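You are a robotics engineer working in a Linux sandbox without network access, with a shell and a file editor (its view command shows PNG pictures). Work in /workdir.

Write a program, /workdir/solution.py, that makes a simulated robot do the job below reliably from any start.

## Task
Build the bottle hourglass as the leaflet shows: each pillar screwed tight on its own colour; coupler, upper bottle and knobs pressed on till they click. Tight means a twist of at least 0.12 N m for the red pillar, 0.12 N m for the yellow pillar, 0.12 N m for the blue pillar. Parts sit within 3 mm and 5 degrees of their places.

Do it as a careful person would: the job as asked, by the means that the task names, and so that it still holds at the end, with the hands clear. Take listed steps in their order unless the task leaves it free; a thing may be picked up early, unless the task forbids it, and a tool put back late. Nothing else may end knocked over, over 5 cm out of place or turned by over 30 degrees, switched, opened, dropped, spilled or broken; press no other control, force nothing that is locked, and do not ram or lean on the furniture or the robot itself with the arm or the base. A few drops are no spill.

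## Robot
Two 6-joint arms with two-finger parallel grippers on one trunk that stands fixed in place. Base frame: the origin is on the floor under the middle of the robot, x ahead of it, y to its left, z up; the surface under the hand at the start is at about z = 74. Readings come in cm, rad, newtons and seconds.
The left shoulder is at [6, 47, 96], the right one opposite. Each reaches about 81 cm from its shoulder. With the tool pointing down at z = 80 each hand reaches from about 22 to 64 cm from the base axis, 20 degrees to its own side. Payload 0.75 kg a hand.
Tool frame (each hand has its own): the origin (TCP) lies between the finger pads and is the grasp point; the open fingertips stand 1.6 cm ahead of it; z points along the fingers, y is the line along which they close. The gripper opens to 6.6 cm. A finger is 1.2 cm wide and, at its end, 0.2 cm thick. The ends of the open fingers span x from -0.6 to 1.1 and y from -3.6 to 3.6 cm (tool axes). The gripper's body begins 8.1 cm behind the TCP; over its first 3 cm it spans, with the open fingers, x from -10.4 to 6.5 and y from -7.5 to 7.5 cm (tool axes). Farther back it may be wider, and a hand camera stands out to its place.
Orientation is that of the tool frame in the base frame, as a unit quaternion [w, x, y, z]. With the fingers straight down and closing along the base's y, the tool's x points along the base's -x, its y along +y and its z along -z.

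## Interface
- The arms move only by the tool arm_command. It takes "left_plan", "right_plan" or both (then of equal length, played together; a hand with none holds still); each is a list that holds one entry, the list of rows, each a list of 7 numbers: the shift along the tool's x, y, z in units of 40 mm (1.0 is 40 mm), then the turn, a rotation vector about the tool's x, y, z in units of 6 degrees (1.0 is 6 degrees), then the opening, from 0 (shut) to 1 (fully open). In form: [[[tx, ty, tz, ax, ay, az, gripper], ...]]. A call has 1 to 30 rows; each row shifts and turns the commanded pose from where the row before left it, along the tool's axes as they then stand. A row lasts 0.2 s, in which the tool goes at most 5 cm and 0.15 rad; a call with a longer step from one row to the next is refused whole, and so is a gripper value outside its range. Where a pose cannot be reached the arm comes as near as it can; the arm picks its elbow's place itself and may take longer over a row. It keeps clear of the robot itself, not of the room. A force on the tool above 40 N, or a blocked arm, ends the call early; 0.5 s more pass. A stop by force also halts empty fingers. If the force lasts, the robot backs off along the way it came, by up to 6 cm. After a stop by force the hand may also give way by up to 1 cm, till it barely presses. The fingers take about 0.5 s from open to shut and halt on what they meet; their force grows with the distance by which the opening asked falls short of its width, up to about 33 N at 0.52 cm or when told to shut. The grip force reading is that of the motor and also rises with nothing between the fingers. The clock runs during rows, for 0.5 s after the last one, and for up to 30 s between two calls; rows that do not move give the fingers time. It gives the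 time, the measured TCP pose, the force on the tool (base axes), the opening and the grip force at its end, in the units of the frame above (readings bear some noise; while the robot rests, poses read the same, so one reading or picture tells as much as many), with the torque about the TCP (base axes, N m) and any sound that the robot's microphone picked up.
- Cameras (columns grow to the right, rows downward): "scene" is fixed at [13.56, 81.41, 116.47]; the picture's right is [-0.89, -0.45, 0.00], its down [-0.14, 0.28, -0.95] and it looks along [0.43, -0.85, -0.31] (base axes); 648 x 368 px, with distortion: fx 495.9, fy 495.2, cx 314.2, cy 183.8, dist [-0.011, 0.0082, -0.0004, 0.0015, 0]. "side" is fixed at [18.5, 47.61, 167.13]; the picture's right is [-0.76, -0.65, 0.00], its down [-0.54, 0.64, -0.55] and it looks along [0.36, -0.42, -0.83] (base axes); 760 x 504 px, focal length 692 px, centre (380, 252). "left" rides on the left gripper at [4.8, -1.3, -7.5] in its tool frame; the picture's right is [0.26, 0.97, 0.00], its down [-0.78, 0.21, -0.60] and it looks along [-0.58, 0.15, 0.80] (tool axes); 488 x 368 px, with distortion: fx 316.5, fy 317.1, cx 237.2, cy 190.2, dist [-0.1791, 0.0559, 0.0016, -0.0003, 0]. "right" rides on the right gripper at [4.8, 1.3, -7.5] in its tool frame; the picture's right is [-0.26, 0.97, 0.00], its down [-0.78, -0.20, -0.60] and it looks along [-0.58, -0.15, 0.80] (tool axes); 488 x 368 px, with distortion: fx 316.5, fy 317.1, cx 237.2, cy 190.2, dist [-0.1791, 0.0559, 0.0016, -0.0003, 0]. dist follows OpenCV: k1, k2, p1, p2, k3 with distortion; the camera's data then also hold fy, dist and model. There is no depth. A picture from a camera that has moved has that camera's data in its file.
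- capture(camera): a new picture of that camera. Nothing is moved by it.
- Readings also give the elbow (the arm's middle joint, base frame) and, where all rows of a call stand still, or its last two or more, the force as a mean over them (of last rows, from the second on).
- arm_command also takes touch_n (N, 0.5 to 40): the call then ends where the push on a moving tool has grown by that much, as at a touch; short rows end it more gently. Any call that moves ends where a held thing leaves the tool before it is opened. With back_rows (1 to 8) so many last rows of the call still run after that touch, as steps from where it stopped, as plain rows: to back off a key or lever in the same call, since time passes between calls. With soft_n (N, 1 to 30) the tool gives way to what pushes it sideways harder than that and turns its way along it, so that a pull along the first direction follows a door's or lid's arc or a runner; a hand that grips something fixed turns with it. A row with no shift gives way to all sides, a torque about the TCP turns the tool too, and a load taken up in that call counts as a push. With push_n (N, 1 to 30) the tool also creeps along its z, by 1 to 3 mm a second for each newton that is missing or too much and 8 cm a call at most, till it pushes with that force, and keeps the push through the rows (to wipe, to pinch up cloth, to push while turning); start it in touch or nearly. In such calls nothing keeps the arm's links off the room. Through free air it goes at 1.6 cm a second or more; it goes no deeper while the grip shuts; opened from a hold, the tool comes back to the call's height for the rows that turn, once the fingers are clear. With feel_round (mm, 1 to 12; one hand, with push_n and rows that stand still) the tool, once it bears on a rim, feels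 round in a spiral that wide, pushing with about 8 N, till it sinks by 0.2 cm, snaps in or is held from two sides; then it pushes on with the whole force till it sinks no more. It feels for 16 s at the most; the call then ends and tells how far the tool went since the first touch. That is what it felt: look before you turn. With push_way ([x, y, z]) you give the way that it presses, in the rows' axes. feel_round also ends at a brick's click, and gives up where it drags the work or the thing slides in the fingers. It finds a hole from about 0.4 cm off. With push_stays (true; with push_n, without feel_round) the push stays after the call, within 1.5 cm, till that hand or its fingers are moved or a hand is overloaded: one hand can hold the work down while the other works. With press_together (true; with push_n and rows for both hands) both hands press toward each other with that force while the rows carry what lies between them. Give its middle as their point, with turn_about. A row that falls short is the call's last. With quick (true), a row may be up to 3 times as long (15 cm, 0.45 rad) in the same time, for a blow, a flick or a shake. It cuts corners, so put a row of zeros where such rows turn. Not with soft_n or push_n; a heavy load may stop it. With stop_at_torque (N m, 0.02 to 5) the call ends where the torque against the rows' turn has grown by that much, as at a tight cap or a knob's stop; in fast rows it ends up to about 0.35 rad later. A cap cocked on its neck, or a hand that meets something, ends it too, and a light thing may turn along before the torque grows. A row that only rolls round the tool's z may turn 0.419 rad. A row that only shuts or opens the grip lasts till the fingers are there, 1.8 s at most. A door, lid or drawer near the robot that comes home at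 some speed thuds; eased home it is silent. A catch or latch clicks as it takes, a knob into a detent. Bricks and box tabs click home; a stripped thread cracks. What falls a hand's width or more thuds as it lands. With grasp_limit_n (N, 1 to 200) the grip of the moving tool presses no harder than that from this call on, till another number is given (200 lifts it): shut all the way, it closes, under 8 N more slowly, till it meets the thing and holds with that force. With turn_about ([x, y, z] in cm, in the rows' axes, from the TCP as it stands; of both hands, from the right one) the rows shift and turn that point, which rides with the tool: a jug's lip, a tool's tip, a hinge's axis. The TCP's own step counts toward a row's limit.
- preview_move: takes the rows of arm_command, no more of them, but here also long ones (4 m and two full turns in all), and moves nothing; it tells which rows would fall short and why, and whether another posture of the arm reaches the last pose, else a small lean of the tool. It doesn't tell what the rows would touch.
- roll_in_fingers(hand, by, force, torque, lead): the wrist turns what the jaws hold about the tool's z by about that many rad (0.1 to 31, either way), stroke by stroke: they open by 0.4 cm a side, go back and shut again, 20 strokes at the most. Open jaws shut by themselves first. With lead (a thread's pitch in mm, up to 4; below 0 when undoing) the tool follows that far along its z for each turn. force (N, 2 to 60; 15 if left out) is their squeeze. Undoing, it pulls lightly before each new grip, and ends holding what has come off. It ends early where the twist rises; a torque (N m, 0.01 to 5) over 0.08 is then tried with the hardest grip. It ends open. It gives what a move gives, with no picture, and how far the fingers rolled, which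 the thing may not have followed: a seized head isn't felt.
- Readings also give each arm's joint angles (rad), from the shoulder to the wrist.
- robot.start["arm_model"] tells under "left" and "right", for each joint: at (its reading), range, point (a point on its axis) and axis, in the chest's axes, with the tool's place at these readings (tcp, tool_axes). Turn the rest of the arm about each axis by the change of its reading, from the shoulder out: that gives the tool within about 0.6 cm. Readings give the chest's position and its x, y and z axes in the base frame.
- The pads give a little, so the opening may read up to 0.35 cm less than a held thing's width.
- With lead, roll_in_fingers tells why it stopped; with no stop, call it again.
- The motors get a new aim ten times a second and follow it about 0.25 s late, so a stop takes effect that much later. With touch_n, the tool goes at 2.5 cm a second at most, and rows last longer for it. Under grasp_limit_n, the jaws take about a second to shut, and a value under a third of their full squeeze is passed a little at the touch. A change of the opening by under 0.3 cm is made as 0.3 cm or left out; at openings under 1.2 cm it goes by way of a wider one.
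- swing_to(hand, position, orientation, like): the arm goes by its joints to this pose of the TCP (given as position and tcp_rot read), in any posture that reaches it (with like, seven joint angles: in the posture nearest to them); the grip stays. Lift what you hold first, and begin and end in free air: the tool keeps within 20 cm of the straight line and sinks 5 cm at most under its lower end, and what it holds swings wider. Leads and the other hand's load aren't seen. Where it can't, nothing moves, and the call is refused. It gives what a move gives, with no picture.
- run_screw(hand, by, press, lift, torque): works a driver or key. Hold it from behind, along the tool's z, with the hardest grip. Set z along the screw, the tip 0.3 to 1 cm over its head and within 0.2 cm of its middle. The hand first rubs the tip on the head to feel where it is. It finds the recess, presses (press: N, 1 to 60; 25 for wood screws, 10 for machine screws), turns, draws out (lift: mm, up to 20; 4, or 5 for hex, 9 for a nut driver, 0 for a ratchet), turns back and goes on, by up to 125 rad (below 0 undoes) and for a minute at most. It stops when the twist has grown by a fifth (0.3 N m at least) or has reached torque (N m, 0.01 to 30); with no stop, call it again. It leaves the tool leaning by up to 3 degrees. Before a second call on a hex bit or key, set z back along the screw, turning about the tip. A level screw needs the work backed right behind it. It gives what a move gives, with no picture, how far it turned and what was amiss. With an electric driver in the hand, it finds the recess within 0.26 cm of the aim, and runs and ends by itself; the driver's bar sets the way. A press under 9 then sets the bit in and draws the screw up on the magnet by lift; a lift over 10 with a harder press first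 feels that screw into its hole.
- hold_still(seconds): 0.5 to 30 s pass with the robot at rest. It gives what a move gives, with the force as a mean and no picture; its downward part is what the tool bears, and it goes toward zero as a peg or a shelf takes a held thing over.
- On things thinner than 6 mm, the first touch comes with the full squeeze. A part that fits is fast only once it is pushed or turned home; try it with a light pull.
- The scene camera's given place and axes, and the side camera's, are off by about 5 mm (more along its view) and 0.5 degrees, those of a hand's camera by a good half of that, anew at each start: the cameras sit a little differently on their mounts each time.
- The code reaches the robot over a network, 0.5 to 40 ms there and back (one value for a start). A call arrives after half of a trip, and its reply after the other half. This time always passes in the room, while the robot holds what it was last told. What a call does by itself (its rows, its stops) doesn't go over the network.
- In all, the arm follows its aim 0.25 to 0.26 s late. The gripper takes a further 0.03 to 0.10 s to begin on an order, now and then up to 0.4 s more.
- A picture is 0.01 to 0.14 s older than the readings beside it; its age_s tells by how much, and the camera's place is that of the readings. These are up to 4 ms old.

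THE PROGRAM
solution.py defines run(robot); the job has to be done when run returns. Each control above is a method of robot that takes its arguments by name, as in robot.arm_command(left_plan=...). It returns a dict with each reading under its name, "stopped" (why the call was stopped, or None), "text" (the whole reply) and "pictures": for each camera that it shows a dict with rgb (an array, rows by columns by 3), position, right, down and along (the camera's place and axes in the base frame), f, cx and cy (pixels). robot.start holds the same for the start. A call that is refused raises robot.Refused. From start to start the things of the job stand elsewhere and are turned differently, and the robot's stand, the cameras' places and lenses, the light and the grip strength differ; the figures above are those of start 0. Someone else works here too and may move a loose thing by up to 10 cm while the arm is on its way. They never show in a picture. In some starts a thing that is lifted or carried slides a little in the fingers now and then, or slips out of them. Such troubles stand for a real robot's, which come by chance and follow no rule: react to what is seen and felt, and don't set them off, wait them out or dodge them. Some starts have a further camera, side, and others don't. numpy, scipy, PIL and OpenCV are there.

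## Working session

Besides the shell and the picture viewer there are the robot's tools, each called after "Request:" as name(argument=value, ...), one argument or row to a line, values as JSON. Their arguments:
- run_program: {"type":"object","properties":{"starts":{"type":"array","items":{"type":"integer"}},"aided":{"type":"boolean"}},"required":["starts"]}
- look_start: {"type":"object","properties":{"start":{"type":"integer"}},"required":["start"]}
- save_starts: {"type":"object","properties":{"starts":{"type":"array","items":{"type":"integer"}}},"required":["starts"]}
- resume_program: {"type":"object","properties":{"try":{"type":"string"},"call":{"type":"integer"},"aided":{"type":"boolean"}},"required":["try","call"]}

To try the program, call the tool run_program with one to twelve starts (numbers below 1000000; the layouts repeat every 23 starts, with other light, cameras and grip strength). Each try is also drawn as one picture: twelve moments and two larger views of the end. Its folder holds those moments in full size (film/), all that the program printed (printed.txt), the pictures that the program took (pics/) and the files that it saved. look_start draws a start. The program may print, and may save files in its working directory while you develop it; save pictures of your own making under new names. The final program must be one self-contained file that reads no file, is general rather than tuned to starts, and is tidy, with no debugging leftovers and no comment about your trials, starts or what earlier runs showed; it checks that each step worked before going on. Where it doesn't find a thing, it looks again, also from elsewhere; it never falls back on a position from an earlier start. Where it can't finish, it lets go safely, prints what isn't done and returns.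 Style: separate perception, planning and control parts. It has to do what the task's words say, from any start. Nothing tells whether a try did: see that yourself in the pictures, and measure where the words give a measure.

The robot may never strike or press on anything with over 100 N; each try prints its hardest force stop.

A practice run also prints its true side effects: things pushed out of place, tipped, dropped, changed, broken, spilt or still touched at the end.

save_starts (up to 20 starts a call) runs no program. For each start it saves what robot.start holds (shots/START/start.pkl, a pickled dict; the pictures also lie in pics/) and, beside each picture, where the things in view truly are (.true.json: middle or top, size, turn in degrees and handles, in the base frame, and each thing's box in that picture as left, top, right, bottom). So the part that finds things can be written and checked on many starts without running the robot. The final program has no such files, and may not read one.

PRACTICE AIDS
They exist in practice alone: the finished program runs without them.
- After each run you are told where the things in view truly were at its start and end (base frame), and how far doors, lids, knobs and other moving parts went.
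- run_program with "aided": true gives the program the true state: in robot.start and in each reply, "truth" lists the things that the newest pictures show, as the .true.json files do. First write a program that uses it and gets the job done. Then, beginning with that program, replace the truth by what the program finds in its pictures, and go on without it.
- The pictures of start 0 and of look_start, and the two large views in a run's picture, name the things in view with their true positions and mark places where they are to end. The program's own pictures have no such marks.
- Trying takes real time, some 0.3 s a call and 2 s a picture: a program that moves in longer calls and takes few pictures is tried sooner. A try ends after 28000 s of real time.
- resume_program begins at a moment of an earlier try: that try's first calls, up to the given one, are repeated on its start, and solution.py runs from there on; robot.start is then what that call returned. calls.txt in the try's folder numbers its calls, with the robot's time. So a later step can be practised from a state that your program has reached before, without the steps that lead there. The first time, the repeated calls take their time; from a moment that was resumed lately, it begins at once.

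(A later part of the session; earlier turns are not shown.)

```bash
cd /workdir && cat src/00_head.py src/10_geometry.py src/20_shapes.py src/28_colours.py
```

```text
"""Builds the bottle hourglass of the leaflet with two soft-jointed arms and their hand cameras.

Lengths are in cm and angles in rad. A pose is a 4 x 4 matrix in the base frame. The file has
five parts: geometry, models of the parts and the arms, perception, planning and control; the
steps of the leaflet come last.
"""
import contextlib
import copy
import functools
import itertools
from dataclasses import dataclass, field, replace

import cv2
import numpy as np
from scipy.linalg import block_diag
from scipy.ndimage import minimum_filter, uniform_filter1d
from scipy.sparse.csgraph import dijkstra
from scipy.spatial import ConvexHull, KDTree
from scipy.spatial.transform import Rotation


# ======================================================================================
# Geometry
# ======================================================================================

UP = np.array([0.0, 0.0, 1.0])
DEG = np.pi / 180


def unit(v):
    v = np.asarray(v, float)
    return v / (np.linalg.norm(v, axis=-1, keepdims=True) + 1e-12)


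def turn(rotation_vector):
    return cv2.Rodrigues(np.asarray(rotation_vector, float))[0]


def turn_vector(matrix):
    return Rotation.from_matrix(matrix).as_rotvec()


def about_y(angle):
    c, s = np.cos(angle), np.sin(angle)
    return np.array([[c, 0, s], [0, 1, 0], [-s, 0, c]])


def about_z(angle):
    c, s = np.cos(angle), np.sin(angle)
    return np.array([[c, -s, 0], [s, c, 0], [0, 0, 1]])


def make_pose(position=(0, 0, 0), rotation=np.eye(3)):
    pose = np.eye(4)
    pose[:3, :3], pose[:3, 3] = rotation, position
    return pose


def small_pose(change):
    """The pose of a shift and a rotation vector, six numbers."""
    return make_pose(change[:3], turn(change[3:6]))


def inverse(pose):
    return make_pose(-pose[:3, :3].T @ pose[:3, 3], pose[:3, :3].T)


def transform(pose, points):
    return np.asarray(points, float) @ pose[:3, :3].T + pose[:3, 3]


def shifted(pose, shift):
    return make_pose(pose[:3, 3] + shift, pose[:3, :3])


def nudged(pose, change):
    """Shifts a pose and turns it about its own origin, both along the outer axes."""
    return make_pose(pose[:3, 3] + change[:3], turn(change[3:6]) @ pose[:3, :3])


def difference(pose, reference):
    """The change that nudges the reference onto the pose."""
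    return np.r_[pose[:3, 3] - reference[:3, 3], turn_vector(pose[:3, :3] @ reference[:3, :3].T)]


def turned_about(pose, point, rotation):
    return make_pose(point + rotation @ (pose[:3, 3] - point), rotation @ pose[:3, :3])


def aligning(source, target):
    """The least rotation that takes one unit vector to another."""
    axis = np.cross(source, target)
    if np.linalg.norm(axis) < 1e-6 and source @ target < 0:
        return turn(np.pi * unit(np.cross(source, [0.6, 0.8, 0.1])))
    return turn(unit(axis) * np.arctan2(np.linalg.norm(axis), source @ target))


def heading(vector):
    return np.arctan2(vector[1], vector[0])


def level(angle):
    return np.array([np.cos(angle), np.sin(angle), 0.0])


def wrapped(angle, period=2 * np.pi):
    return (angle + period / 2) % period - period / 2


def tilt_of(pose):
    return np.arccos(np.clip(pose[2, 2], -1, 1))


def leaning(azimuth, pitch):
    """The turn of a hand that points along an azimuth, pitched down, with its camera below."""
    return about_z(azimuth) @ about_y(np.pi / 2 + pitch)



# ======================================================================================
# Models
# ======================================================================================

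LEFT, RIGHT = 1, -1
TABLE = 74.0
TRAY_FLOOR = 74.6
PILLAR_CIRCLE = 5.6
PILLAR_COLOURS = ("red", "yellow", "blue")


def along_polyline(corners, spacing):
    """Points about evenly spread along a chain of corners."""
    corners = np.asarray(corners, float)
    return np.vstack([np.linspace(a, b, int(np.linalg.norm(b - a) / spacing) + 1, endpoint=False)
                      for a, b in zip(corners, corners[1:])] + [corners[-1:]])


def circle(radius, count, centre=(0, 0)):
    angles = np.arange(count) * 2 * np.pi / count
    return np.c_[np.cos(angles), np.sin(angles)] * radius + centre


def rectangle(x0, x1, y0, y1):
    return np.array([(x0, y0), (x1, y0), (x1, y1), (x0, y1)], float)


def at_height(points, height):
    return np.c_[points, np.full(len(points), height)]


class Outline:
    """The signed distance to polygons in a plane, read from a table."""

    CELL = 0.03

    def __init__(self, *polygons):
        self.low, self.high = polygons[0].min(0) - 1.5, polygons[0].max(0) + 1.5
        mask = np.zeros(((self.high - self.low) / self.CELL + 2).astype(int)[::-1], np.uint8)
        cv2.fillPoly(mask, [np.round((p - self.low) / self.CELL).astype(np.int32) for p in polygons], 1)
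        self.table = self.CELL * (cv2.distanceTransform(1 - mask, cv2.DIST_L2, 0)
                                  - cv2.distanceTransform(mask, cv2.DIST_L2, 0))

    def distance(self, u, v):
        near_u, near_v = np.clip(u, self.low[0], self.high[0]), np.clip(v, self.low[1], self.high[1])
        rows, columns = (near_v - self.low[1]) / self.CELL + 0.5, (near_u - self.low[0]) / self.CELL + 0.5
        return self.table[rows.astype(int), columns.astype(int)] + np.hypot(u - near_u, v - near_v)


class Convex:
    """The convex hull of some corners."""

    def __init__(self, corners, spacing=None):
        self.points = corners = np.asarray(corners, float)
        self.looks, self.clear, self.middle = [self], False, corners.mean(0)
        hull = ConvexHull(corners)
        self.planes = np.unique(hull.equations.round(4), axis=0)
        if spacing:
            shares = np.array([(a, b, 24 - a - b) for a in range(25) for b in range(25 - a)]) / 24
            dense = np.vstack([shares @ corners[face] for face in hull.simplices])
            kept = np.unique(np.round(dense / spacing), axis=0, return_index=True)[1]
            self.points = np.vstack([corners, dense[kept]])

    def distance(self, points):
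        return (points @ self.planes[:, :3].T + self.planes[:, 3]).max(-1)


def box(xs, ys, zs, spacing=None):
    return Convex(list(itertools.product(xs, ys, zs)), spacing)


class Lathe:
    """A turned shape. Its profile lists radius, height and the material from there to the next."""

    symmetry = 48

    def __init__(self, *profile, showing=()):
        self.profile = np.array([corner[:2] for corner in profile], float)
        self.materials = [corner[2] for corner in profile]
        self.radius, self.height = self.profile.max(0)
        self.middle = UP * self.height / 2
        self.looks, self.clear = [self, *showing], "glass" in self.materials
        self.outline = Outline(np.vstack([self.profile, self.profile[:1], self.profile[:1] * [-1, 1],
                                          self.profile[::-1] * [-1, 1], self.profile[:1] * [-1, 1]]))
        self.points = np.vstack([at_height(circle(r, int(r * 7) + 4), z)
                                 for r, z in along_polyline(self.profile, 1.0)])

    def distance(self, points):
        return self.outline.distance(np.hypot(points[..., 0], points[..., 1]), points[..., 2])


class Plate:
    """A flat shape with round holes, each as radius and centre, and round spots of other materials."""

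    def __init__(self, corners, height, material, symmetry=1, holes=(), spots=(), showing=()):
        self.corners, self.height, self.material, self.symmetry = corners, height, material, symmetry
        self.holes, self.spots, self.looks, self.clear = list(holes), list(spots), [self, *showing], False
        self.radius, self.middle = np.linalg.norm(corners, axis=1).max(), UP * height / 2
        self.outline = Outline(corners, *[circle(r, 24, centre) for r, centre in holes])
        rim = along_polyline(np.vstack([corners, corners[:1]]), 1.0)
        self.points = np.vstack([at_height(rim, 0), at_height(rim, height)])

    def distance(self, points):
        across = self.outline.distance(points[..., 0], points[..., 1])
        return np.maximum(across, np.abs(points[..., 2] - self.height / 2) - self.height / 2)


def tube(outer, inner, height, material, base=0.0):
    return Lathe((inner, base, material), (outer, base, material), (outer, height, material), (inner, height, material))


def flipped(profile):
    """The profile of a turned shape that stands on its head."""
    height = max(z for _, z, _ in profile)
    return [(r, height - z, below[2]) for (r, z, _), below in zip(profile, profile[-1:] + profile[:-1])][::-1]


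def pillar_shape(colour):
    return Lathe((0, 0, "brass"), (0.28, 0, "brass"), (0.38, 0.87, "wood"), (0.89, 0.87, "wood"),
                 (0.89, 1.68, "wood"), (0.61, 2.25, "wood"), (0.69, 4.25, colour), (0.7, 6.87, "wood"),
                 (0.72, 10, "wood"), (0.64, 15.05, "wood"), (1.13, 16.03, colour), (1.13, 18.5, "wood"),
                 (0.8, 19.07, "wood"), (0.8, 19.89, "wood"), (0.38, 19.89, "brass"), (0.38, 22.62, "brass"),
                 (0, 22.7, "brass"))


def yoke_shape():
    half = np.array([(0.94, 1.63), (1.25, 1.43), (2.4, 1.1), (6.2, 1.1), (6.8, 0.55)])
    arm = at_height(np.vstack([half * [1, -1], half[:0:-1]]), 0)
    corners = np.vstack([arm @ about_z(k * 120 * DEG).T for k in range(3)])[:, :2]
    return Plate(corners, 1.0, "wood", 3, [(0.75, (0, 0))] + [(0.43, centre) for centre in PILLAR_SPOTS])


PILLAR_SPOTS = circle(PILLAR_CIRCLE, 3)
FOOT = Plate(circle(7.8, 90), 2.2, "wood", 1, [(0.7, (0, 0))] + [(0.38, centre) for centre in PILLAR_SPOTS],
             [(1.455, centre, colour) for centre, colour in zip(PILLAR_SPOTS, PILLAR_COLOURS)])
PILLARS = {colour: pillar_shape(colour) for colour in PILLAR_COLOURS}
YOKE = yoke_shape()
CUP_PROFILE = [(0, 0, "beech"), (0.55, 0, "beech"), (0.67, 0.12, "beech"), (0.67, 0.85, "cork"), (2.68, 0.85, "cork"),
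               (2.68, 2.29, "cork"), (2.26, 2.29, "cork"), (2.26, 1.29, "cork"), (0, 1.29, "cork")]
BOTTLE_PROFILE = [(0, 0, "glass"), (1.95, 0, "glass"), (2.19, 0.25, "glass"), (2.19, 5.16, "glass"), (1.8, 6.1, "glass"),
                  (1.27, 6.8, "glass"), (0.92, 7.25, "glass"), (0.92, 9, "glass"), (0, 9, "glass")]
LOWER_CUP, UPPER_CUP = Lathe(*CUP_PROFILE), Lathe(*flipped(CUP_PROFILE))
SAND_BOTTLE = Lathe(*BOTTLE_PROFILE, showing=[tube(1.93, 0, 4.18, "sand", 0.6)])
EMPTY_BOTTLE = Lathe(*flipped(BOTTLE_PROFILE), showing=[tube(2.25, 2.19, 5.0, "tape", 4.3)])
COUPLER = Lathe((0, 1.4, "brass"), (0.97, 1.4, "black"), (0.97, 0, "black"), (1.27, 0, "black"), (1.39, 0.12, "black"),
                (1.39, 2.19, "brass"), (1.39, 2.61, "black"), (1.39, 2.88, "black"), (1.27, 3.0, "black"),
                (0.97, 3.0, "black"), (0.97, 1.6, "brass"), (0, 1.6, "brass"))
CAGE = tube(3.5, 0, 23.5, "air")
COLLAR = tube(0.96, 0.48, 0.8, "brass")
KNOB = Lathe((0, 1.2, "hole"), (0.42, 1.2, "hole"), (0.42, 0, "beech"), (0.63, 0, "beech"), (0.77, 0.08, "beech"),
             (1.01, 0.5, "beech"), (1.09, 1.0, "beech"), (1.01, 1.5, "beech"), (0.77, 1.93, "beech"),
             (0.42, 2.21, "beech"), (0, 2.31, "beech"))


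@dataclass(eq=False)
class Body:
    """A shape with its pose, as far as it is known."""

    name: str
    shape: object
    pose: np.ndarray = None

    @property
    def middle(self):
        return transform(self.pose, self.shape.middle)


def tray_fittings(pegs, sockets):
    """The floor, back wall, rims, pegs and sockets of a tray, as bodies placed in its frame."""
    walls = [box((14.5, 15), (-13, 13), (0, 4.2)), box((-15, -14.6), (-13, 13), (0, 1.1)),
             box((-15, 15), (-13, -12.6), (0, 1.1)), box((-15, 15), (12.6, 13), (0, 1.1))]
    stands = [(tube(0.32, 0, 0.6, "grey"), spot) for spot in pegs] + sockets
    return ([Body("tray floor", box((-15, 15), (-13, 13), (0, 0.6), 1.2), np.eye(4))]
            + [Body("tray wall", shape, np.eye(4)) for shape in walls]
            + [Body("stand", shape, make_pose([*spot, 0.6])) for shape, spot in stands])


TRAY = Plate(rectangle(-15, 15, -13, 13), 1.1, "grey", showing=[Plate(rectangle(14.5, 15, -13, 13), 4.2, "grey")])
TRAY_FITTINGS = {
    LEFT: tray_fittings(itertools.product((-12, -6.7), (1, 5.2, 9.4)),
                        [(tube(1.55, 1.05, 2.5, "grey"), (9.3, y)) for y in (-8, 0, 8)]),
    RIGHT: tray_fittings([], [(tube(1.8, 1.0, 1.5, "grey"), (8, -7)), (tube(1.8, 0.75, 0.9, "grey"), (-10, 7.5))])}
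PLATFORM = box((-40, 18), (-70, 70), (0, 84))
ROOM = [Body("robot platform", PLATFORM, np.eye(4)), Body("leaflet", box((73.5, 100), (-70, 70), (0, 103)), np.eye(4))]


class Gripper:
    """The hull of a hand in its tool frame: convex pieces, and points on them with their padding."""

    FINGER = ((1.47, -0.12, 0.85, 0.0, 0.2), (-3.6, -1.9, 1.85, 0.44, 2.25),
              (-5.1, -2.58, 2.7, 0.57, 2.5), (-6.0, -1.85, 1.9, 0.65, 2.3), (-7.5, -1.85, 1.85, 0.0, 2.3))

    def __init__(self, side):
        self.side = side
        levels = [np.array([(x, y, z) for x in (x0, x1) for y in (y0, y1)]) for z, x0, x1, y0, y1 in self.FINGER]
        stretches = (np.vstack(levels[:2]), 0.5), (np.vstack(levels[1:4]), 0.8), (np.vstack(levels[3:]), 1.3)
        self.fingers = [(Convex(corners * [1, way, 1], spacing), way)
                        for corners, spacing in stretches for way in (1, -1)]
        self.housing = [box((-1.65, 1.65), (-7.6, 7.6), (-9.9, -7.5), 1.6),
                        box((1.6, 6.35), (-1.3 * side - 1, -1.3 * side + 1), (-10.5, -7.2), 1.3),
                        box((-10.5, -4), (-2.3, 2.3), (-14.2, -9.2), 1.6),
                        box((-3.8, 2.9), (-3, 3), (-22, -8.7), 3)]
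        self.housing_points = np.vstack([shape.points for shape in self.housing])

    def pieces(self, opening):
        """The convex pieces, each with its place in the tool frame."""
        return ([(shape, np.array([0, way * opening / 2, 0])) for shape, way in self.fingers]
                + [(shape, np.zeros(3)) for shape in self.housing])

    def cloud(self, opening):
        pieces = self.pieces(opening)
        padding = [np.full(len(shape.points), 0.2 * (shape in self.housing)) for shape, _ in pieces]
        return np.vstack([shape.points + place for shape, place in pieces]), np.concatenate(padding)


# Each material's colours, from pale to deep, as log(red / green) and log(blue / green), and their scatter.
COLOURS = {"red": ((0.5, -0.05), (1.6, -0.45), 0.18), "yellow": ((0.04, -0.35), (0.33, -1.95), 0.14),
           "blue": ((-0.03, 0.3), (-0.35, 0.8), 0.16), "wood": ((0.14, -0.1), (0.55, -0.5), 0.11),
           "brass": ((0.03, -0.22), (0.39, -1.4), 0.15), "cork": ((0.21, -0.33), (0.48, -0.85), 0.09),
           "sand": ((0.42, -0.35), (0.83, -1.7), 0.14), "beech": ((0.11, -0.28), (0.33, -0.5), 0.08),
           "black": ((0.0, -0.02), (0.17, -0.21), 0.12), "grey": ((0.0, 0.02), (0.04, -0.04), 0.08),
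           "tape": ((0.02, -0.06), (0.17, -0.24), 0.08)}
# By how much, at least, the log of the brightness lies under that of the picture's brighter quarter.
DARKNESS = {"black": 0.55}
DULL, SHINY = ("wood", "black", "glass"), ("brass",)
```

```bash
cd /workdir && cat src/30_vision.py src/40_survey.py
```

```text
# ======================================================================================
# Perception
# ======================================================================================

@dataclass
class Edges:
    """Points on the edges of a shape, each with a second point along its edge and a third on its face."""

    points: np.ndarray
    ahead: np.ndarray
    inside: np.ndarray
    materials: np.ndarray

    @staticmethod
    def of(points, along, inward, material):
        return Edges(points, points + 0.02 * unit(along), points + 0.02 * unit(inward), np.full(len(points), material))

    @staticmethod
    def joined(pieces):
        return Edges(*[np.concatenate(column) for column in zip(*[vars(p).values() for p in pieces])])

    def where(self, kept):
        return Edges(*[column[kept] for column in vars(self).values()])

    def moved(self, pose):
        return Edges(transform(pose, self.points), transform(pose, self.ahead), transform(pose, self.inside), self.materials)


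def lathe_edges(shape, eye, spacing):
    """The rims, paint borders and side contours of a turned shape, as seen from an eye in its frame."""
    corners, pieces = shape.profile, []
    steps = np.roll(corners, -1, axis=0) - corners
    normals = unit(steps[:, ::-1] * [1, -1])
    for k, (radius, height) in enumerate(corners):
        material, before = shape.materials[k], shape.materials[k - 1]
        if radius > 0:
            outward = at_height(circle(1, int(2 * np.pi * radius / spacing) + 6), 0)
            points, along = outward * radius + height * UP, np.cross(UP, outward)
            seen = [np.sum((eye - points) * (outward * r + z * UP), axis=1) > 0 for r, z in normals[[k - 1, k]]]
            bend = normals[k - 1] @ steps[k] / np.linalg.norm(steps[k])
            marked = seen[0] & seen[1] & (material != before or normals[k - 1] @ normals[k] < 0.7)
            faces = (before, -steps[k - 1]), (material, steps[k])
            for side, (face, (r, z)) in enumerate(faces):
                kept = seen[side] & ~seen[1 - side] & (bend < 0) | marked & (side == (before in DULL))
                pieces.append(Edges.of(points, along, outward * r + z * UP, face).where(kept))
        if normals[k, 0] > 0.2:
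            count = int(np.linalg.norm(steps[k]) / spacing) + 1
            r, z = (corners[k] + np.outer((np.arange(count) + 0.5) / count, steps[k])).T
            cosine = (r - normals[k, 1] / normals[k, 0] * (eye[2] - z)) / max(np.hypot(*eye[:2]), 1e-6)
            for way in (1, -1):
                angles = heading(eye) + way * np.arccos(np.clip(cosine, -1, 1))
                outward = np.c_[np.cos(angles), np.sin(angles), 0 * angles]
                pieces.append(Edges.of(outward * r[:, None] + np.outer(z, UP), outward * steps[k, 0] + steps[k, 1] * UP,
                                       -outward * normals[k, 0] - normals[k, 1] * UP, material).where(abs(cosine) < 0.97))
    return Edges.joined(pieces)


def plate_edges(shape, eye, spacing):
    """The outline of a plate and the holes and paint spots on the face that an eye in its frame sees."""
    near, far = (shape.height, 0) if eye[2] > shape.height / 2 else (0, shape.height)
    rim = along_polyline(np.vstack([shape.corners, shape.corners[:1]]), 1.5 * spacing)
    middles, along = (rim[1:] + rim[:-1]) / 2, at_height(np.diff(rim, axis=0), 0)
    inward = np.cross(UP, along)
    facing = np.sum((eye - at_height(middles, far)) * inward, axis=1) < 0
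    pieces = [Edges.of(at_height(middles, near), along, inward, shape.material),
              Edges.of(at_height(middles, far), along, 0 * along + (near - far) * UP, shape.material).where(facing)]
    for radius, centre, material in [(*hole, "hole") for hole in shape.holes] + shape.spots:
        outward = at_height(circle(1, int(2 * np.pi * radius / spacing) + 6), 0)
        pieces.append(Edges.of(outward * radius + [*centre, near], np.cross(UP, outward), -outward, material))
    return Edges.joined(pieces)


def hidden(points, eyes, bodies, margin):
    """Which points are hidden from their eyes, found by stepping along the lines of sight."""
    rays = eyes - points
    lengths = np.linalg.norm(rays, axis=1)
    rays, covered = rays / lengths[:, None], np.zeros(len(points), bool)
    for body in bodies:
        into = inverse(body.pose)
        starts, ways = transform(into, points), rays @ into[:3, :3].T + 1e-9
        bounds = np.array([body.shape.points.min(0) - 0.3, body.shape.points.max(0) + 0.3])
        crossings = np.sort((bounds[:, None] - starts) / ways, axis=0)
        first, last = np.maximum(crossings[0].max(1), 0.2), np.minimum(crossings[1].min(1), lengths - 2)
        rows = np.flatnonzero((first < last) & ~covered)
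        if len(rows):
            travel = np.linspace(first[rows], last[rows], 8 + 2 * int((last - first)[rows].max()))
            distances = body.shape.distance(starts[rows] + travel[..., None] * ways[rows])
            covered[rows] = np.any(distances < np.minimum(margin, 0.25 * travel - 0.1), axis=0)
    return covered


def colour_likeness(rgb, material):
    """How like a material each pixel's colour is, from 0 to 255."""
    pale, deep, scatter = COLOURS[material]
    red, green, blue = cv2.split(np.log(rgb + 8))
    u, v, (du, dv) = red - green - pale[0], blue - green - pale[1], np.subtract(deep, pale).tolist()
    share = np.clip((u * du + v * dv) / (du * du + dv * dv), 0, 1)
    misfit = ((u - share * du) ** 2 + (v - share * dv) ** 2) / scatter ** 2
    if material in DARKNESS:
        misfit += (np.maximum(green - np.percentile(green[::8, ::8], 75) + DARKNESS[material], 0) / 0.25) ** 2
    if material in SHINY:
        misfit *= np.clip((235 - rgb[..., 1]) / 30, 0, 1)
    return (255 * np.exp(-misfit / 2)).astype(np.uint8)


class Picture:
    """A picture with its camera, and the pieces of the robot that may be in the way."""

    def __init__(self, data, arm, q, robot_bodies):
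        self.arm, self.q, self.given, self.robot_bodies = arm, q, camera_pose(data), robot_bodies
        self.camera, self.maps = arm.true_camera(q, self.given), {}
        self.focal = np.array([data["f"], data.get("fy", data["f"])])
        self.centre = np.array([data["cx"], data["cy"]])
        self.distortion = np.array(data.get("dist", np.zeros(5)), float)
        self.size = np.array(data["rgb"].shape[1::-1])
        self.rgb = cv2.GaussianBlur(data["rgb"].astype(np.float32), (0, 0), 0.7)
        dx, dy = [cv2.Sobel(self.rgb, cv2.CV_32F, *order, scale=1 / 8) for order in ((1, 0), (0, 1))]
        self.slopes = np.dstack([(dx * dx).sum(2), 2 * (dx * dy).sum(2), (dy * dy).sum(2)])

    def project(self, points, camera=None):
        """Pixels of points; those far out of view come to lie outside the picture."""
        seen = transform(inverse(self.camera if camera is None else camera), points)
        flat = np.clip(seen[..., :2] / np.maximum(seen[..., 2:], 0.01), -1.4, 1.4)
        k1, k2, p1, p2, k3 = self.distortion
        x, y = flat[..., 0], flat[..., 1]
        r = x * x + y * y
        skew = np.stack([2 * p1 * x * y + p2 * (r + 2 * x * x), p1 * (r + 2 * y * y) + 2 * p2 * x * y], axis=-1)
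        return (flat * (1 + r * (k1 + r * (k2 + r * k3)))[..., None] + skew) * self.focal + self.centre

    def on_level(self, pixels, height):
        """The points at a height that are seen at these pixels."""
        matrix = np.array([[self.focal[0], 0, self.centre[0]], [0, self.focal[1], self.centre[1]], [0, 0, 1]])
        flat = cv2.undistortPoints(np.asarray(pixels, float).reshape(-1, 1, 2), matrix, self.distortion)[:, 0]
        rays = at_height(flat, 1) @ self.camera[:3, :3].T
        return self.camera[:3, 3] + rays * (height - self.camera[2, 3]) / np.minimum(rays[:, 2:], -0.01)

    def within(self, pixels, border=3):
        return np.all((pixels > border) & (pixels < self.size - border), axis=-1)

    def shows(self, points, others=()):
        shown = self.within(self.project(points))
        shown[shown] = ~hidden(points[shown], self.camera[:3, 3], [*self.robot_bodies, *others], 0.15)
        return shown

    def outline(self, body, step):
        """The edges that a body turns to the camera, about `step` pixels apart."""
        eye = transform(inverse(body.pose), self.camera[:3, 3])
        spacing = step * np.linalg.norm(self.camera[:3, 3] - body.middle) / self.focal[0]
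        edges = Edges.joined([(lathe_edges if isinstance(look, Lathe) else plate_edges)(look, eye, spacing)
                              for look in body.shape.looks]).moved(body.pose)
        return edges.where(~hidden(edges.points, self.camera[:3, 3], opaque([body]), -0.07))

    def edges(self, body, others, step=4.0):
        """The edges of a body that are in view."""
        edges = self.outline(body, step)
        return edges.where(self.shows(edges.points, opaque([other for other in others if other is not body])))

    def trace(self, edges):
        """The pixels of edges, and their normals in the picture, pointing off their faces."""
        pixels = self.project(edges.points)
        normals = unit(self.project(edges.ahead) - pixels)[:, ::-1] * [1, -1]
        return pixels, normals * np.where(np.sum(normals * (self.project(edges.inside) - pixels), axis=1) > 0, -1, 1)[:, None]

    def fits(self, edges, normals, spots):
        """How well each edge, with its normal, suits the picture at each of a row of pixels."""
        slopes, (x, y) = sample(self.slopes, spots), normals.T[..., None].astype(np.float32)
        across = slopes[..., 0] * (1.7 * x * x - 0.7) + slopes[..., 1] * (1.7 * x * y) + slopes[..., 2] * (1.7 * y * y - 0.7)
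        strength = np.sqrt(np.maximum(across, 0))
        return strength / (strength + 5) * self.likeness(edges.materials, spots - 1.5 * normals[:, None])

    def vote(self, edges, reach):
        """The shift in pixels, up to `reach`, at which the edges fit the picture best."""
        pixels, normals = self.trace(edges)
        ticks = np.arange(-int(reach), int(reach) + 1) * 1.0
        shifts = np.stack(np.meshgrid(ticks, ticks), axis=-1).reshape(-1, 2)
        scores = self.fits(edges, normals, pixels[:, None] + shifts).mean(0)
        return shifts[np.argmax(scores * (1 - 0.15 * np.sum(shifts ** 2, axis=1) / max(reach, 1) ** 2))]

    def likeness(self, materials, spots):
        """How well the colours at some pixels suit the materials, one material for each row of them."""
        found = np.ones(spots.shape[:2], np.float32)
        for material in set(materials) & set(COLOURS):
            found[materials == material] = 0.2 + 0.8 / 255 * sample(self.map(material), spots[materials == material])
        return found

    def map(self, material):
        if material not in self.maps:
            self.maps[material] = colour_likeness(self.rgb, material)
        return self.maps[material]

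    def free_view(self):
        """A mask of the pixels that the camera's own fingers leave free."""
        if "free" not in self.maps:
            mask = self.maps["free"] = np.pad(np.ones(self.size[::-1] - 8, np.uint8), 4)
            for body in self.robot_bodies:
                points = transform(body.pose, body.shape.points)
                if body.name == "finger" and np.linalg.norm(body.pose[:3, 3] - self.camera[:3, 3]) < 12:
                    cv2.fillConvexPoly(mask, cv2.convexHull(self.project(points).astype(np.int32)), 0)
        return self.maps["free"]

    def match(self, edges, reach, shift=(0, 0)):
        """For each edge, the offset along its normal to the step in colour that suits it best, and a weight.

        A step counts by how much it stands out from the shading beside it.
        """
        pixels, normals = self.trace(edges)
        ticks = np.arange(-np.ceil(reach) - 3, np.ceil(reach) + 3.1, 0.5)
        spots = (pixels + shift)[:, None] + ticks[:, None] * normals[:, None]
        colours = sum(sample(self.rgb, spots + side * normals[:, None, ::-1] * [1, -1], cv2.INTER_CUBIC)
                      for side in (-1, 0, 1)) / 3
        slopes = np.linalg.norm(colours[:, 2:] - colours[:, :-2], axis=2)
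        before, slope, after, ticks = slopes[:, 4:-6], slopes[:, 5:-5], slopes[:, 6:-4], ticks[6:-6]
        step = np.maximum(slope - np.minimum(slopes[:, :-10], slopes[:, 10:]) - 1, 0)
        weights = ((slope >= before) & (slope > after)) * step / (step + 4)
        weights *= self.likeness(edges.materials, spots[:, 6:-6] - 1.5 * normals[:, None])
        best = np.arange(len(pixels)), np.argmax(weights * np.exp(-0.7 * (ticks / reach) ** 2), axis=1)
        finer = 0.25 * (before - after)[best] / np.minimum((before - 2 * slope + after)[best], -1e-6)
        return ticks[best[1]] + np.clip(finer, -0.3, 0.3) + normals @ shift, weights[best]


def sample(image, spots, interpolation=cv2.INTER_LINEAR):
    return cv2.remap(image, spots.astype(np.float32), None, interpolation, borderMode=cv2.BORDER_REPLICATE)


def opaque(bodies):
    return [Body(body.name, look, body.pose) for body in bodies for look in body.shape.looks if not look.clear]


STILL = np.full(6, 1e-4)


@dataclass
class Guess:
    """Bodies that move as one, and the spread of their shift and of their turn about a pivot, along some axes."""

    bodies: list
    spread: np.ndarray
    pivot: np.ndarray = None
    axes: np.ndarray = field(default_factory=lambda: np.eye(3))
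    support: np.ndarray = None


def share_found(guess):
    """The share of a fitted guess's edges that lie on edges in the pictures; few edges count for less."""
    return guess.support.sum() / (len(guess.support) + 4)


class Fit:
    """Moves guessed bodies, and the cameras a little, till their edges lie on the edges in the pictures."""

    CAMERA_SPREAD = np.array([0.12] * 3 + [0.2 * DEG] * 3)
    BANDS = (3.5, 3.0, 2.5, 2.0, 2.0)
    EDGE_NOISE = 0.5

    def __init__(self, pictures, guesses, others=(), camera_spread=CAMERA_SPREAD):
        self.pictures, self.guesses = pictures, guesses
        self.others = list({*others, *[body for guess in guesses for body in guess.bodies]})
        self.pivots = [guess.bodies[0].middle if guess.pivot is None else guess.pivot for guess in guesses]
        self.pivots += [picture.camera[:3, 3] for picture in pictures]
        scales = [np.kron(np.eye(2), guess.axes) / guess.spread for guess in guesses]
        cameras = np.broadcast_to(camera_spread, (len(pictures), 6))
        self.prior = block_diag(*[scale @ scale.T for scale in scales], np.diag(cameras.ravel() ** -2))
        self.changes = np.zeros((len(self.pivots), 6))
        self.leeway = [np.linalg.norm(guess.spread[:3]) + 0.2 for guess in guesses]

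    def run(self, reach=28):
        """Each guess is first searched for, up to `reach` pixels off; with none it is only refined."""
        for stage, band in list(enumerate(self.BANDS))[0 if reach else 3:]:
            pairs = []
            for (i, guess), (k, picture) in itertools.product(enumerate(self.guesses), enumerate(self.pictures)):
                edges = Edges.joined([picture.edges(body, self.others) for body in guess.bodies])
                if len(edges.points) < 8:
                    continue
                scale = picture.focal[0] / np.linalg.norm(edges.points.mean(0) - picture.camera[:3, 3])
                shift = np.zeros(2) if stage else picture.vote(edges, min(1.3 * self.leeway[i] * scale + 2, reach))
                pixels, normals = picture.trace(edges)
                offsets, weights = picture.match(edges, band, shift)
                pairs.append([i, k, edges.points, normals, np.sum(pixels * normals, axis=1) + offsets, weights])
            for softness in (band / 2 if stage else 8, band / 2, band / 3):
                misses = self.improve(pairs, softness)
        for i, guess in enumerate(self.guesses):
            fits = [np.minimum(pair[5] / 0.5, 1) / (1 + miss ** 4) for pair, miss in zip(pairs, misses) if pair[0] == i]
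            guess.support = np.concatenate(fits + [np.zeros(0)])
        return self

    def improve(self, pairs, softness):
        """One Gauss-Newton step; it gives each edge's miss in pixels."""
        normal, gradient, misses = self.prior.copy(), self.prior @ self.changes.ravel(), []
        for i, k, points, normals, targets, weights in pairs:
            picture, j = self.pictures[k], len(self.guesses) + k
            offsets = np.sum(picture.project(points + 0.01 * np.eye(4, 3)[:, None]) * normals, axis=2)
            slopes, miss = (offsets[:3] - offsets[3]).T / 0.01, offsets[3] - targets
            jacobian = np.zeros((len(points), *self.changes.shape))
            jacobian[:, i] = np.c_[slopes, np.cross(points - self.pivots[i], slopes)]
            jacobian[:, j] = -np.c_[slopes, np.cross(points - self.pivots[j], slopes)]
            jacobian = jacobian.reshape(len(points), -1)
            weighted = jacobian.T * weights / (1 + (miss / softness) ** 2) ** 2 / self.EDGE_NOISE ** 2
            normal, gradient = normal + weighted @ jacobian, gradient + weighted @ miss
            misses.append(miss)
        self.covariance = np.linalg.inv(normal)
        steps = -(self.covariance @ gradient).reshape(-1, 6)
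        motions = [make_pose(pivot) @ small_pose(step) @ make_pose(-pivot) for pivot, step in zip(self.pivots, steps)]
        for guess, motion in zip(self.guesses, motions):
            for body in guess.bodies:
                body.pose = motion @ body.pose
        for picture, motion in zip(self.pictures, motions[len(self.guesses):]):
            picture.camera = motion @ picture.camera
        for pair in pairs:
            pair[2] = transform(motions[pair[0]], pair[2])
        self.changes, self.pivots = self.changes + steps, self.pivots + steps[:, :3]
        return misses


LIKELY, SURE = 0.38, 0.5


def resting(shape, rotation, spot, floor):
    """The pose of a shape that rests on a floor with its middle over a spot."""
    middle = rotation[:, 2] * shape.height / 2
    return make_pose([spot[0] - middle[0], spot[1] - middle[1], floor - (shape.points @ rotation[2]).min()], rotation)


def floor_under(spot, things):
    on_tray = any(np.all(np.abs(transform(inverse(body.pose), [*spot[:2], TABLE])[:2]) < TRAY.corners[2])
                  for body in things if body.name == "tray floor")
    return TRAY_FLOOR if on_tray else TABLE


def nearest_pictures(pictures, points, count):
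    """The pictures that show some of the points, the fullest and nearest first."""
    def worth(picture):
        share = sample(picture.free_view(), picture.project(points)[None], cv2.INTER_NEAREST).mean()
        return share / np.linalg.norm(picture.camera[:3, 3] - points.mean(0)) ** 2

    return [picture for picture in sorted(pictures, key=worth, reverse=True)[:count] if worth(picture) > 0]


def sweep(pictures, shape, rotations, area, step=0.25, tile=8.0):
    """Tries a resting shape all over an area; gives the best score, spot and rotation of each patch."""
    if not rotations:
        return []
    ticks = np.arange(step / 2, tile, step) - tile / 2
    shifts = np.stack(np.meshgrid(ticks, ticks), axis=-1).reshape(-1, 2)
    found = []
    for centre in itertools.product(*[np.arange(low + tile / 2, high + tile / 2, tile) for low, high in area]):
        corners = at_height(centre + circle(max(tile / 2, shape.radius), 8), TRAY_FLOOR + shape.height / 2)
        chosen = nearest_pictures(pictures, corners, 3)
        scores = np.zeros((len(rotations), len(shifts)))
        for score, rotation in zip(scores, rotations):
            body, counts = Body("trial", shape, resting(shape, rotation, centre, TABLE + 0.3 * (shape is not TRAY))), 20
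            for picture in chosen:
                edges = picture.outline(body, 5)
                edges = edges.where(np.linspace(0, len(edges.points) - 1, 40).astype(int))
                pixels, normals = picture.trace(edges)
                slopes = picture.project(edges.points + np.eye(2, 3)[:, None]) - pixels
                spots = pixels[:, None] + shifts @ slopes.transpose(1, 0, 2)
                free = sample(picture.free_view(), spots, cv2.INTER_NEAREST)
                score += np.sum(picture.fits(edges, normals, spots) * free, axis=0)
                counts = counts + free.sum(0)
            score /= counts
        best = scores.max(0).reshape(len(ticks), -1).astype(np.float32)
        for k in np.flatnonzero((best == cv2.dilate(best, np.ones((7, 7)))) & (best > 0.15)):
            found.append((best.flat[k], centre + shifts[k], rotations[scores[:, k].argmax()]))
    return sorted(found, key=lambda trial: -trial[0])


def evidence(pictures, body, things):
    """How well pictures bear out a body: about 0.2 by chance and 0.4 to 0.8 where it is."""
    total, count = 0.0, 12
    for picture in pictures:
        edges = picture.edges(body, things, 3)
        if len(edges.points):
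            pixels, normals = picture.trace(edges)
            total += picture.fits(edges, normals, pixels[:, None] + [[-0.5], [0.5]] * normals[:, None]).max(1).sum()
            count += len(pixels)
    return total / count


def settle(pictures, body, things, spread, reach=6):
    """Fits a body to the pictures that show it best, and gives the evidence for it."""
    chosen = [copy.copy(picture) for picture in nearest_pictures(pictures, transform(body.pose, body.shape.points[::3]), 4)]
    Fit(chosen, [Guess([body], np.array(spread))], things).run(reach)
    return evidence(chosen, body, things)


def overlaps(body, things):
    """Whether a body takes up the room of any of the things; it may stand in the stands."""
    for other in things:
        if other.name == "stand":
            continue
        for a, b in ((body, other), (other, body)):
            points = transform(inverse(b.pose) @ a.pose, a.shape.points)
            inside = b.shape.distance(points)
            if isinstance(b.shape, Lathe) and b.shape.height < 4:
                inside = np.maximum(np.hypot(*points[:, :2].T) - b.shape.radius,
                                    np.abs(points[:, 2] - b.shape.height / 2) - b.shape.height / 2)
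            if inside.min() < -0.15 and np.mean(inside < 0.1) > 0.1 or np.linalg.norm(a.middle - b.middle) < 0.8:
                return True
    return False


def standing_turns(shape):
    return [about_z(angle * DEG) for angle in range(0, 360 // shape.symmetry, 8)]


def lying_turns(shape):
    """The ways in which a turned part can lie; the lower cup tips over its peg onto its rim."""
    count, tilt = 12 if shape.height < 4 else 3 * int(shape.height) + 6, 23 if shape is LOWER_CUP else 90
    return [about_z(k * 2 * np.pi / count) @ about_y(tilt * DEG) for k in range(count) if isinstance(shape, Lathe)]


def candidates(pictures, shape, rotations, area, things, count):
    """The likeliest resting bodies of a shape that are not among the things, each with its evidence."""
    found, stilts = [], 0.9 * (shape is YOKE)
    for _, spot, rotation in sweep(pictures, shape, rotations, area):
        body = Body("", shape, resting(shape, rotation, spot, floor_under(spot, things) + stilts))
        if len(found) < count and not overlaps(body, things + [other for _, other in found]):
            found.append((settle(pictures, body, things, [0.4, 0.4, 0.03 + stilts, 0.005, 0.005, 0.07]), body))
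    return [(score, body) for score, body in found if not overlaps(body, things)]


def find_tray(pictures, side, things):
    """The fittings of the tray on one side, or none if the pictures do not show it."""
    turns = [about_z(angle * DEG) for angle in range(-21, 22, 3)]
    best = SURE, None
    for _, spot, rotation in sweep(pictures, TRAY, turns, [(46, 62), sorted((8 * side, 40 * side))], 0.5)[:3]:
        tray = Body("tray", TRAY, resting(TRAY, rotation, spot, TABLE))
        score = [settle(pictures, tray, things, [0.5, 0.5, 0.03, 0.002, 0.002, 0.05]) for _ in range(2)][-1]
        best = max(best, (score, tray.pose), key=lambda trial: trial[0])
    return [] if best[1] is None else [Body(b.name, b.shape, best[1] @ b.pose) for b in TRAY_FITTINGS[side]]


def find_parts(pictures, parts, area, things):
    """Gives parts the poses that together explain the pictures best; those not found get None."""
    choices = []
    for shape in dict.fromkeys(part.shape for part in parts):
        alike = [part for part in parts if part.shape is shape]
        found = candidates(pictures, shape, standing_turns(shape), area, things, 2 * len(alike) + 2)
        if sum(score > SURE for score, _ in found) < len(alike):
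            found += candidates(pictures, shape, lying_turns(shape), area, things, len(alike) + 2)
        found = [(score - LIKELY, body) for score, body in found if score > LIKELY]
        choices.append((alike, list(itertools.combinations(found + [(0, None)] * len(alike), len(alike)))))
    plans = [(0, [])]
    clash = functools.cache(lambda a, b: a is not None and b is not None and overlaps(a, [b]))
    for _, options in choices:
        plans = [(total + sum(score for score, _ in option), bodies + [body for _, body in option])
                 for total, bodies in plans for option in options]
        plans = [plan for plan in plans if not any(clash(*pair) for pair in itertools.combinations(plan[1], 2))]
        plans = sorted(plans, key=lambda plan: -plan[0])[:60]
    for part, body in zip([part for alike, _ in choices for part in alike], plans[0][1]):
        part.pose = None if body is None else body.pose


def examine(pictures, part, things):
    """Fits a loose part to close pictures, trying a small one every way up; gives the share of its edges found."""
    shape, floor, cameras = part.shape, floor_under(part.middle, things), 1.7 * Fit.CAMERA_SPREAD
    others = [body for body in things if body is not part]
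    Fit(pictures, [Guess([part], np.array([0.5, 0.5, 0.15, 0.05, 0.05, 0.05]))], others, cameras).run()
    poses = [part.pose]
    if shape in (KNOB, COUPLER, LOWER_CUP):
        turns = [np.eye(3), about_y(np.pi), *lying_turns(shape)]
        poses += [resting(shape, rotation, part.middle, floor) for rotation in turns]
    trials = [Guess([Body(part.name, shape, pose)], np.array([0.2, 0.2, 0.1, 0.15, 0.15, 0.15])) for pose in poses]
    for guess in trials:
        copies = [copy.copy(picture) for picture in pictures]
        for reach in (6, 1):
            Fit(copies, [guess], others).run(reach)
    best = max(trials, key=lambda guess: np.sum(guess.support - 0.55))
    part.pose = best.bodies[0].pose
    if tilt_of(part.pose) < (15 if shape is KNOB else 4) * DEG:
        part.pose = turned_about(part.pose, part.middle, aligning(part.pose[:3, 2], UP))
    return share_found(best)
```

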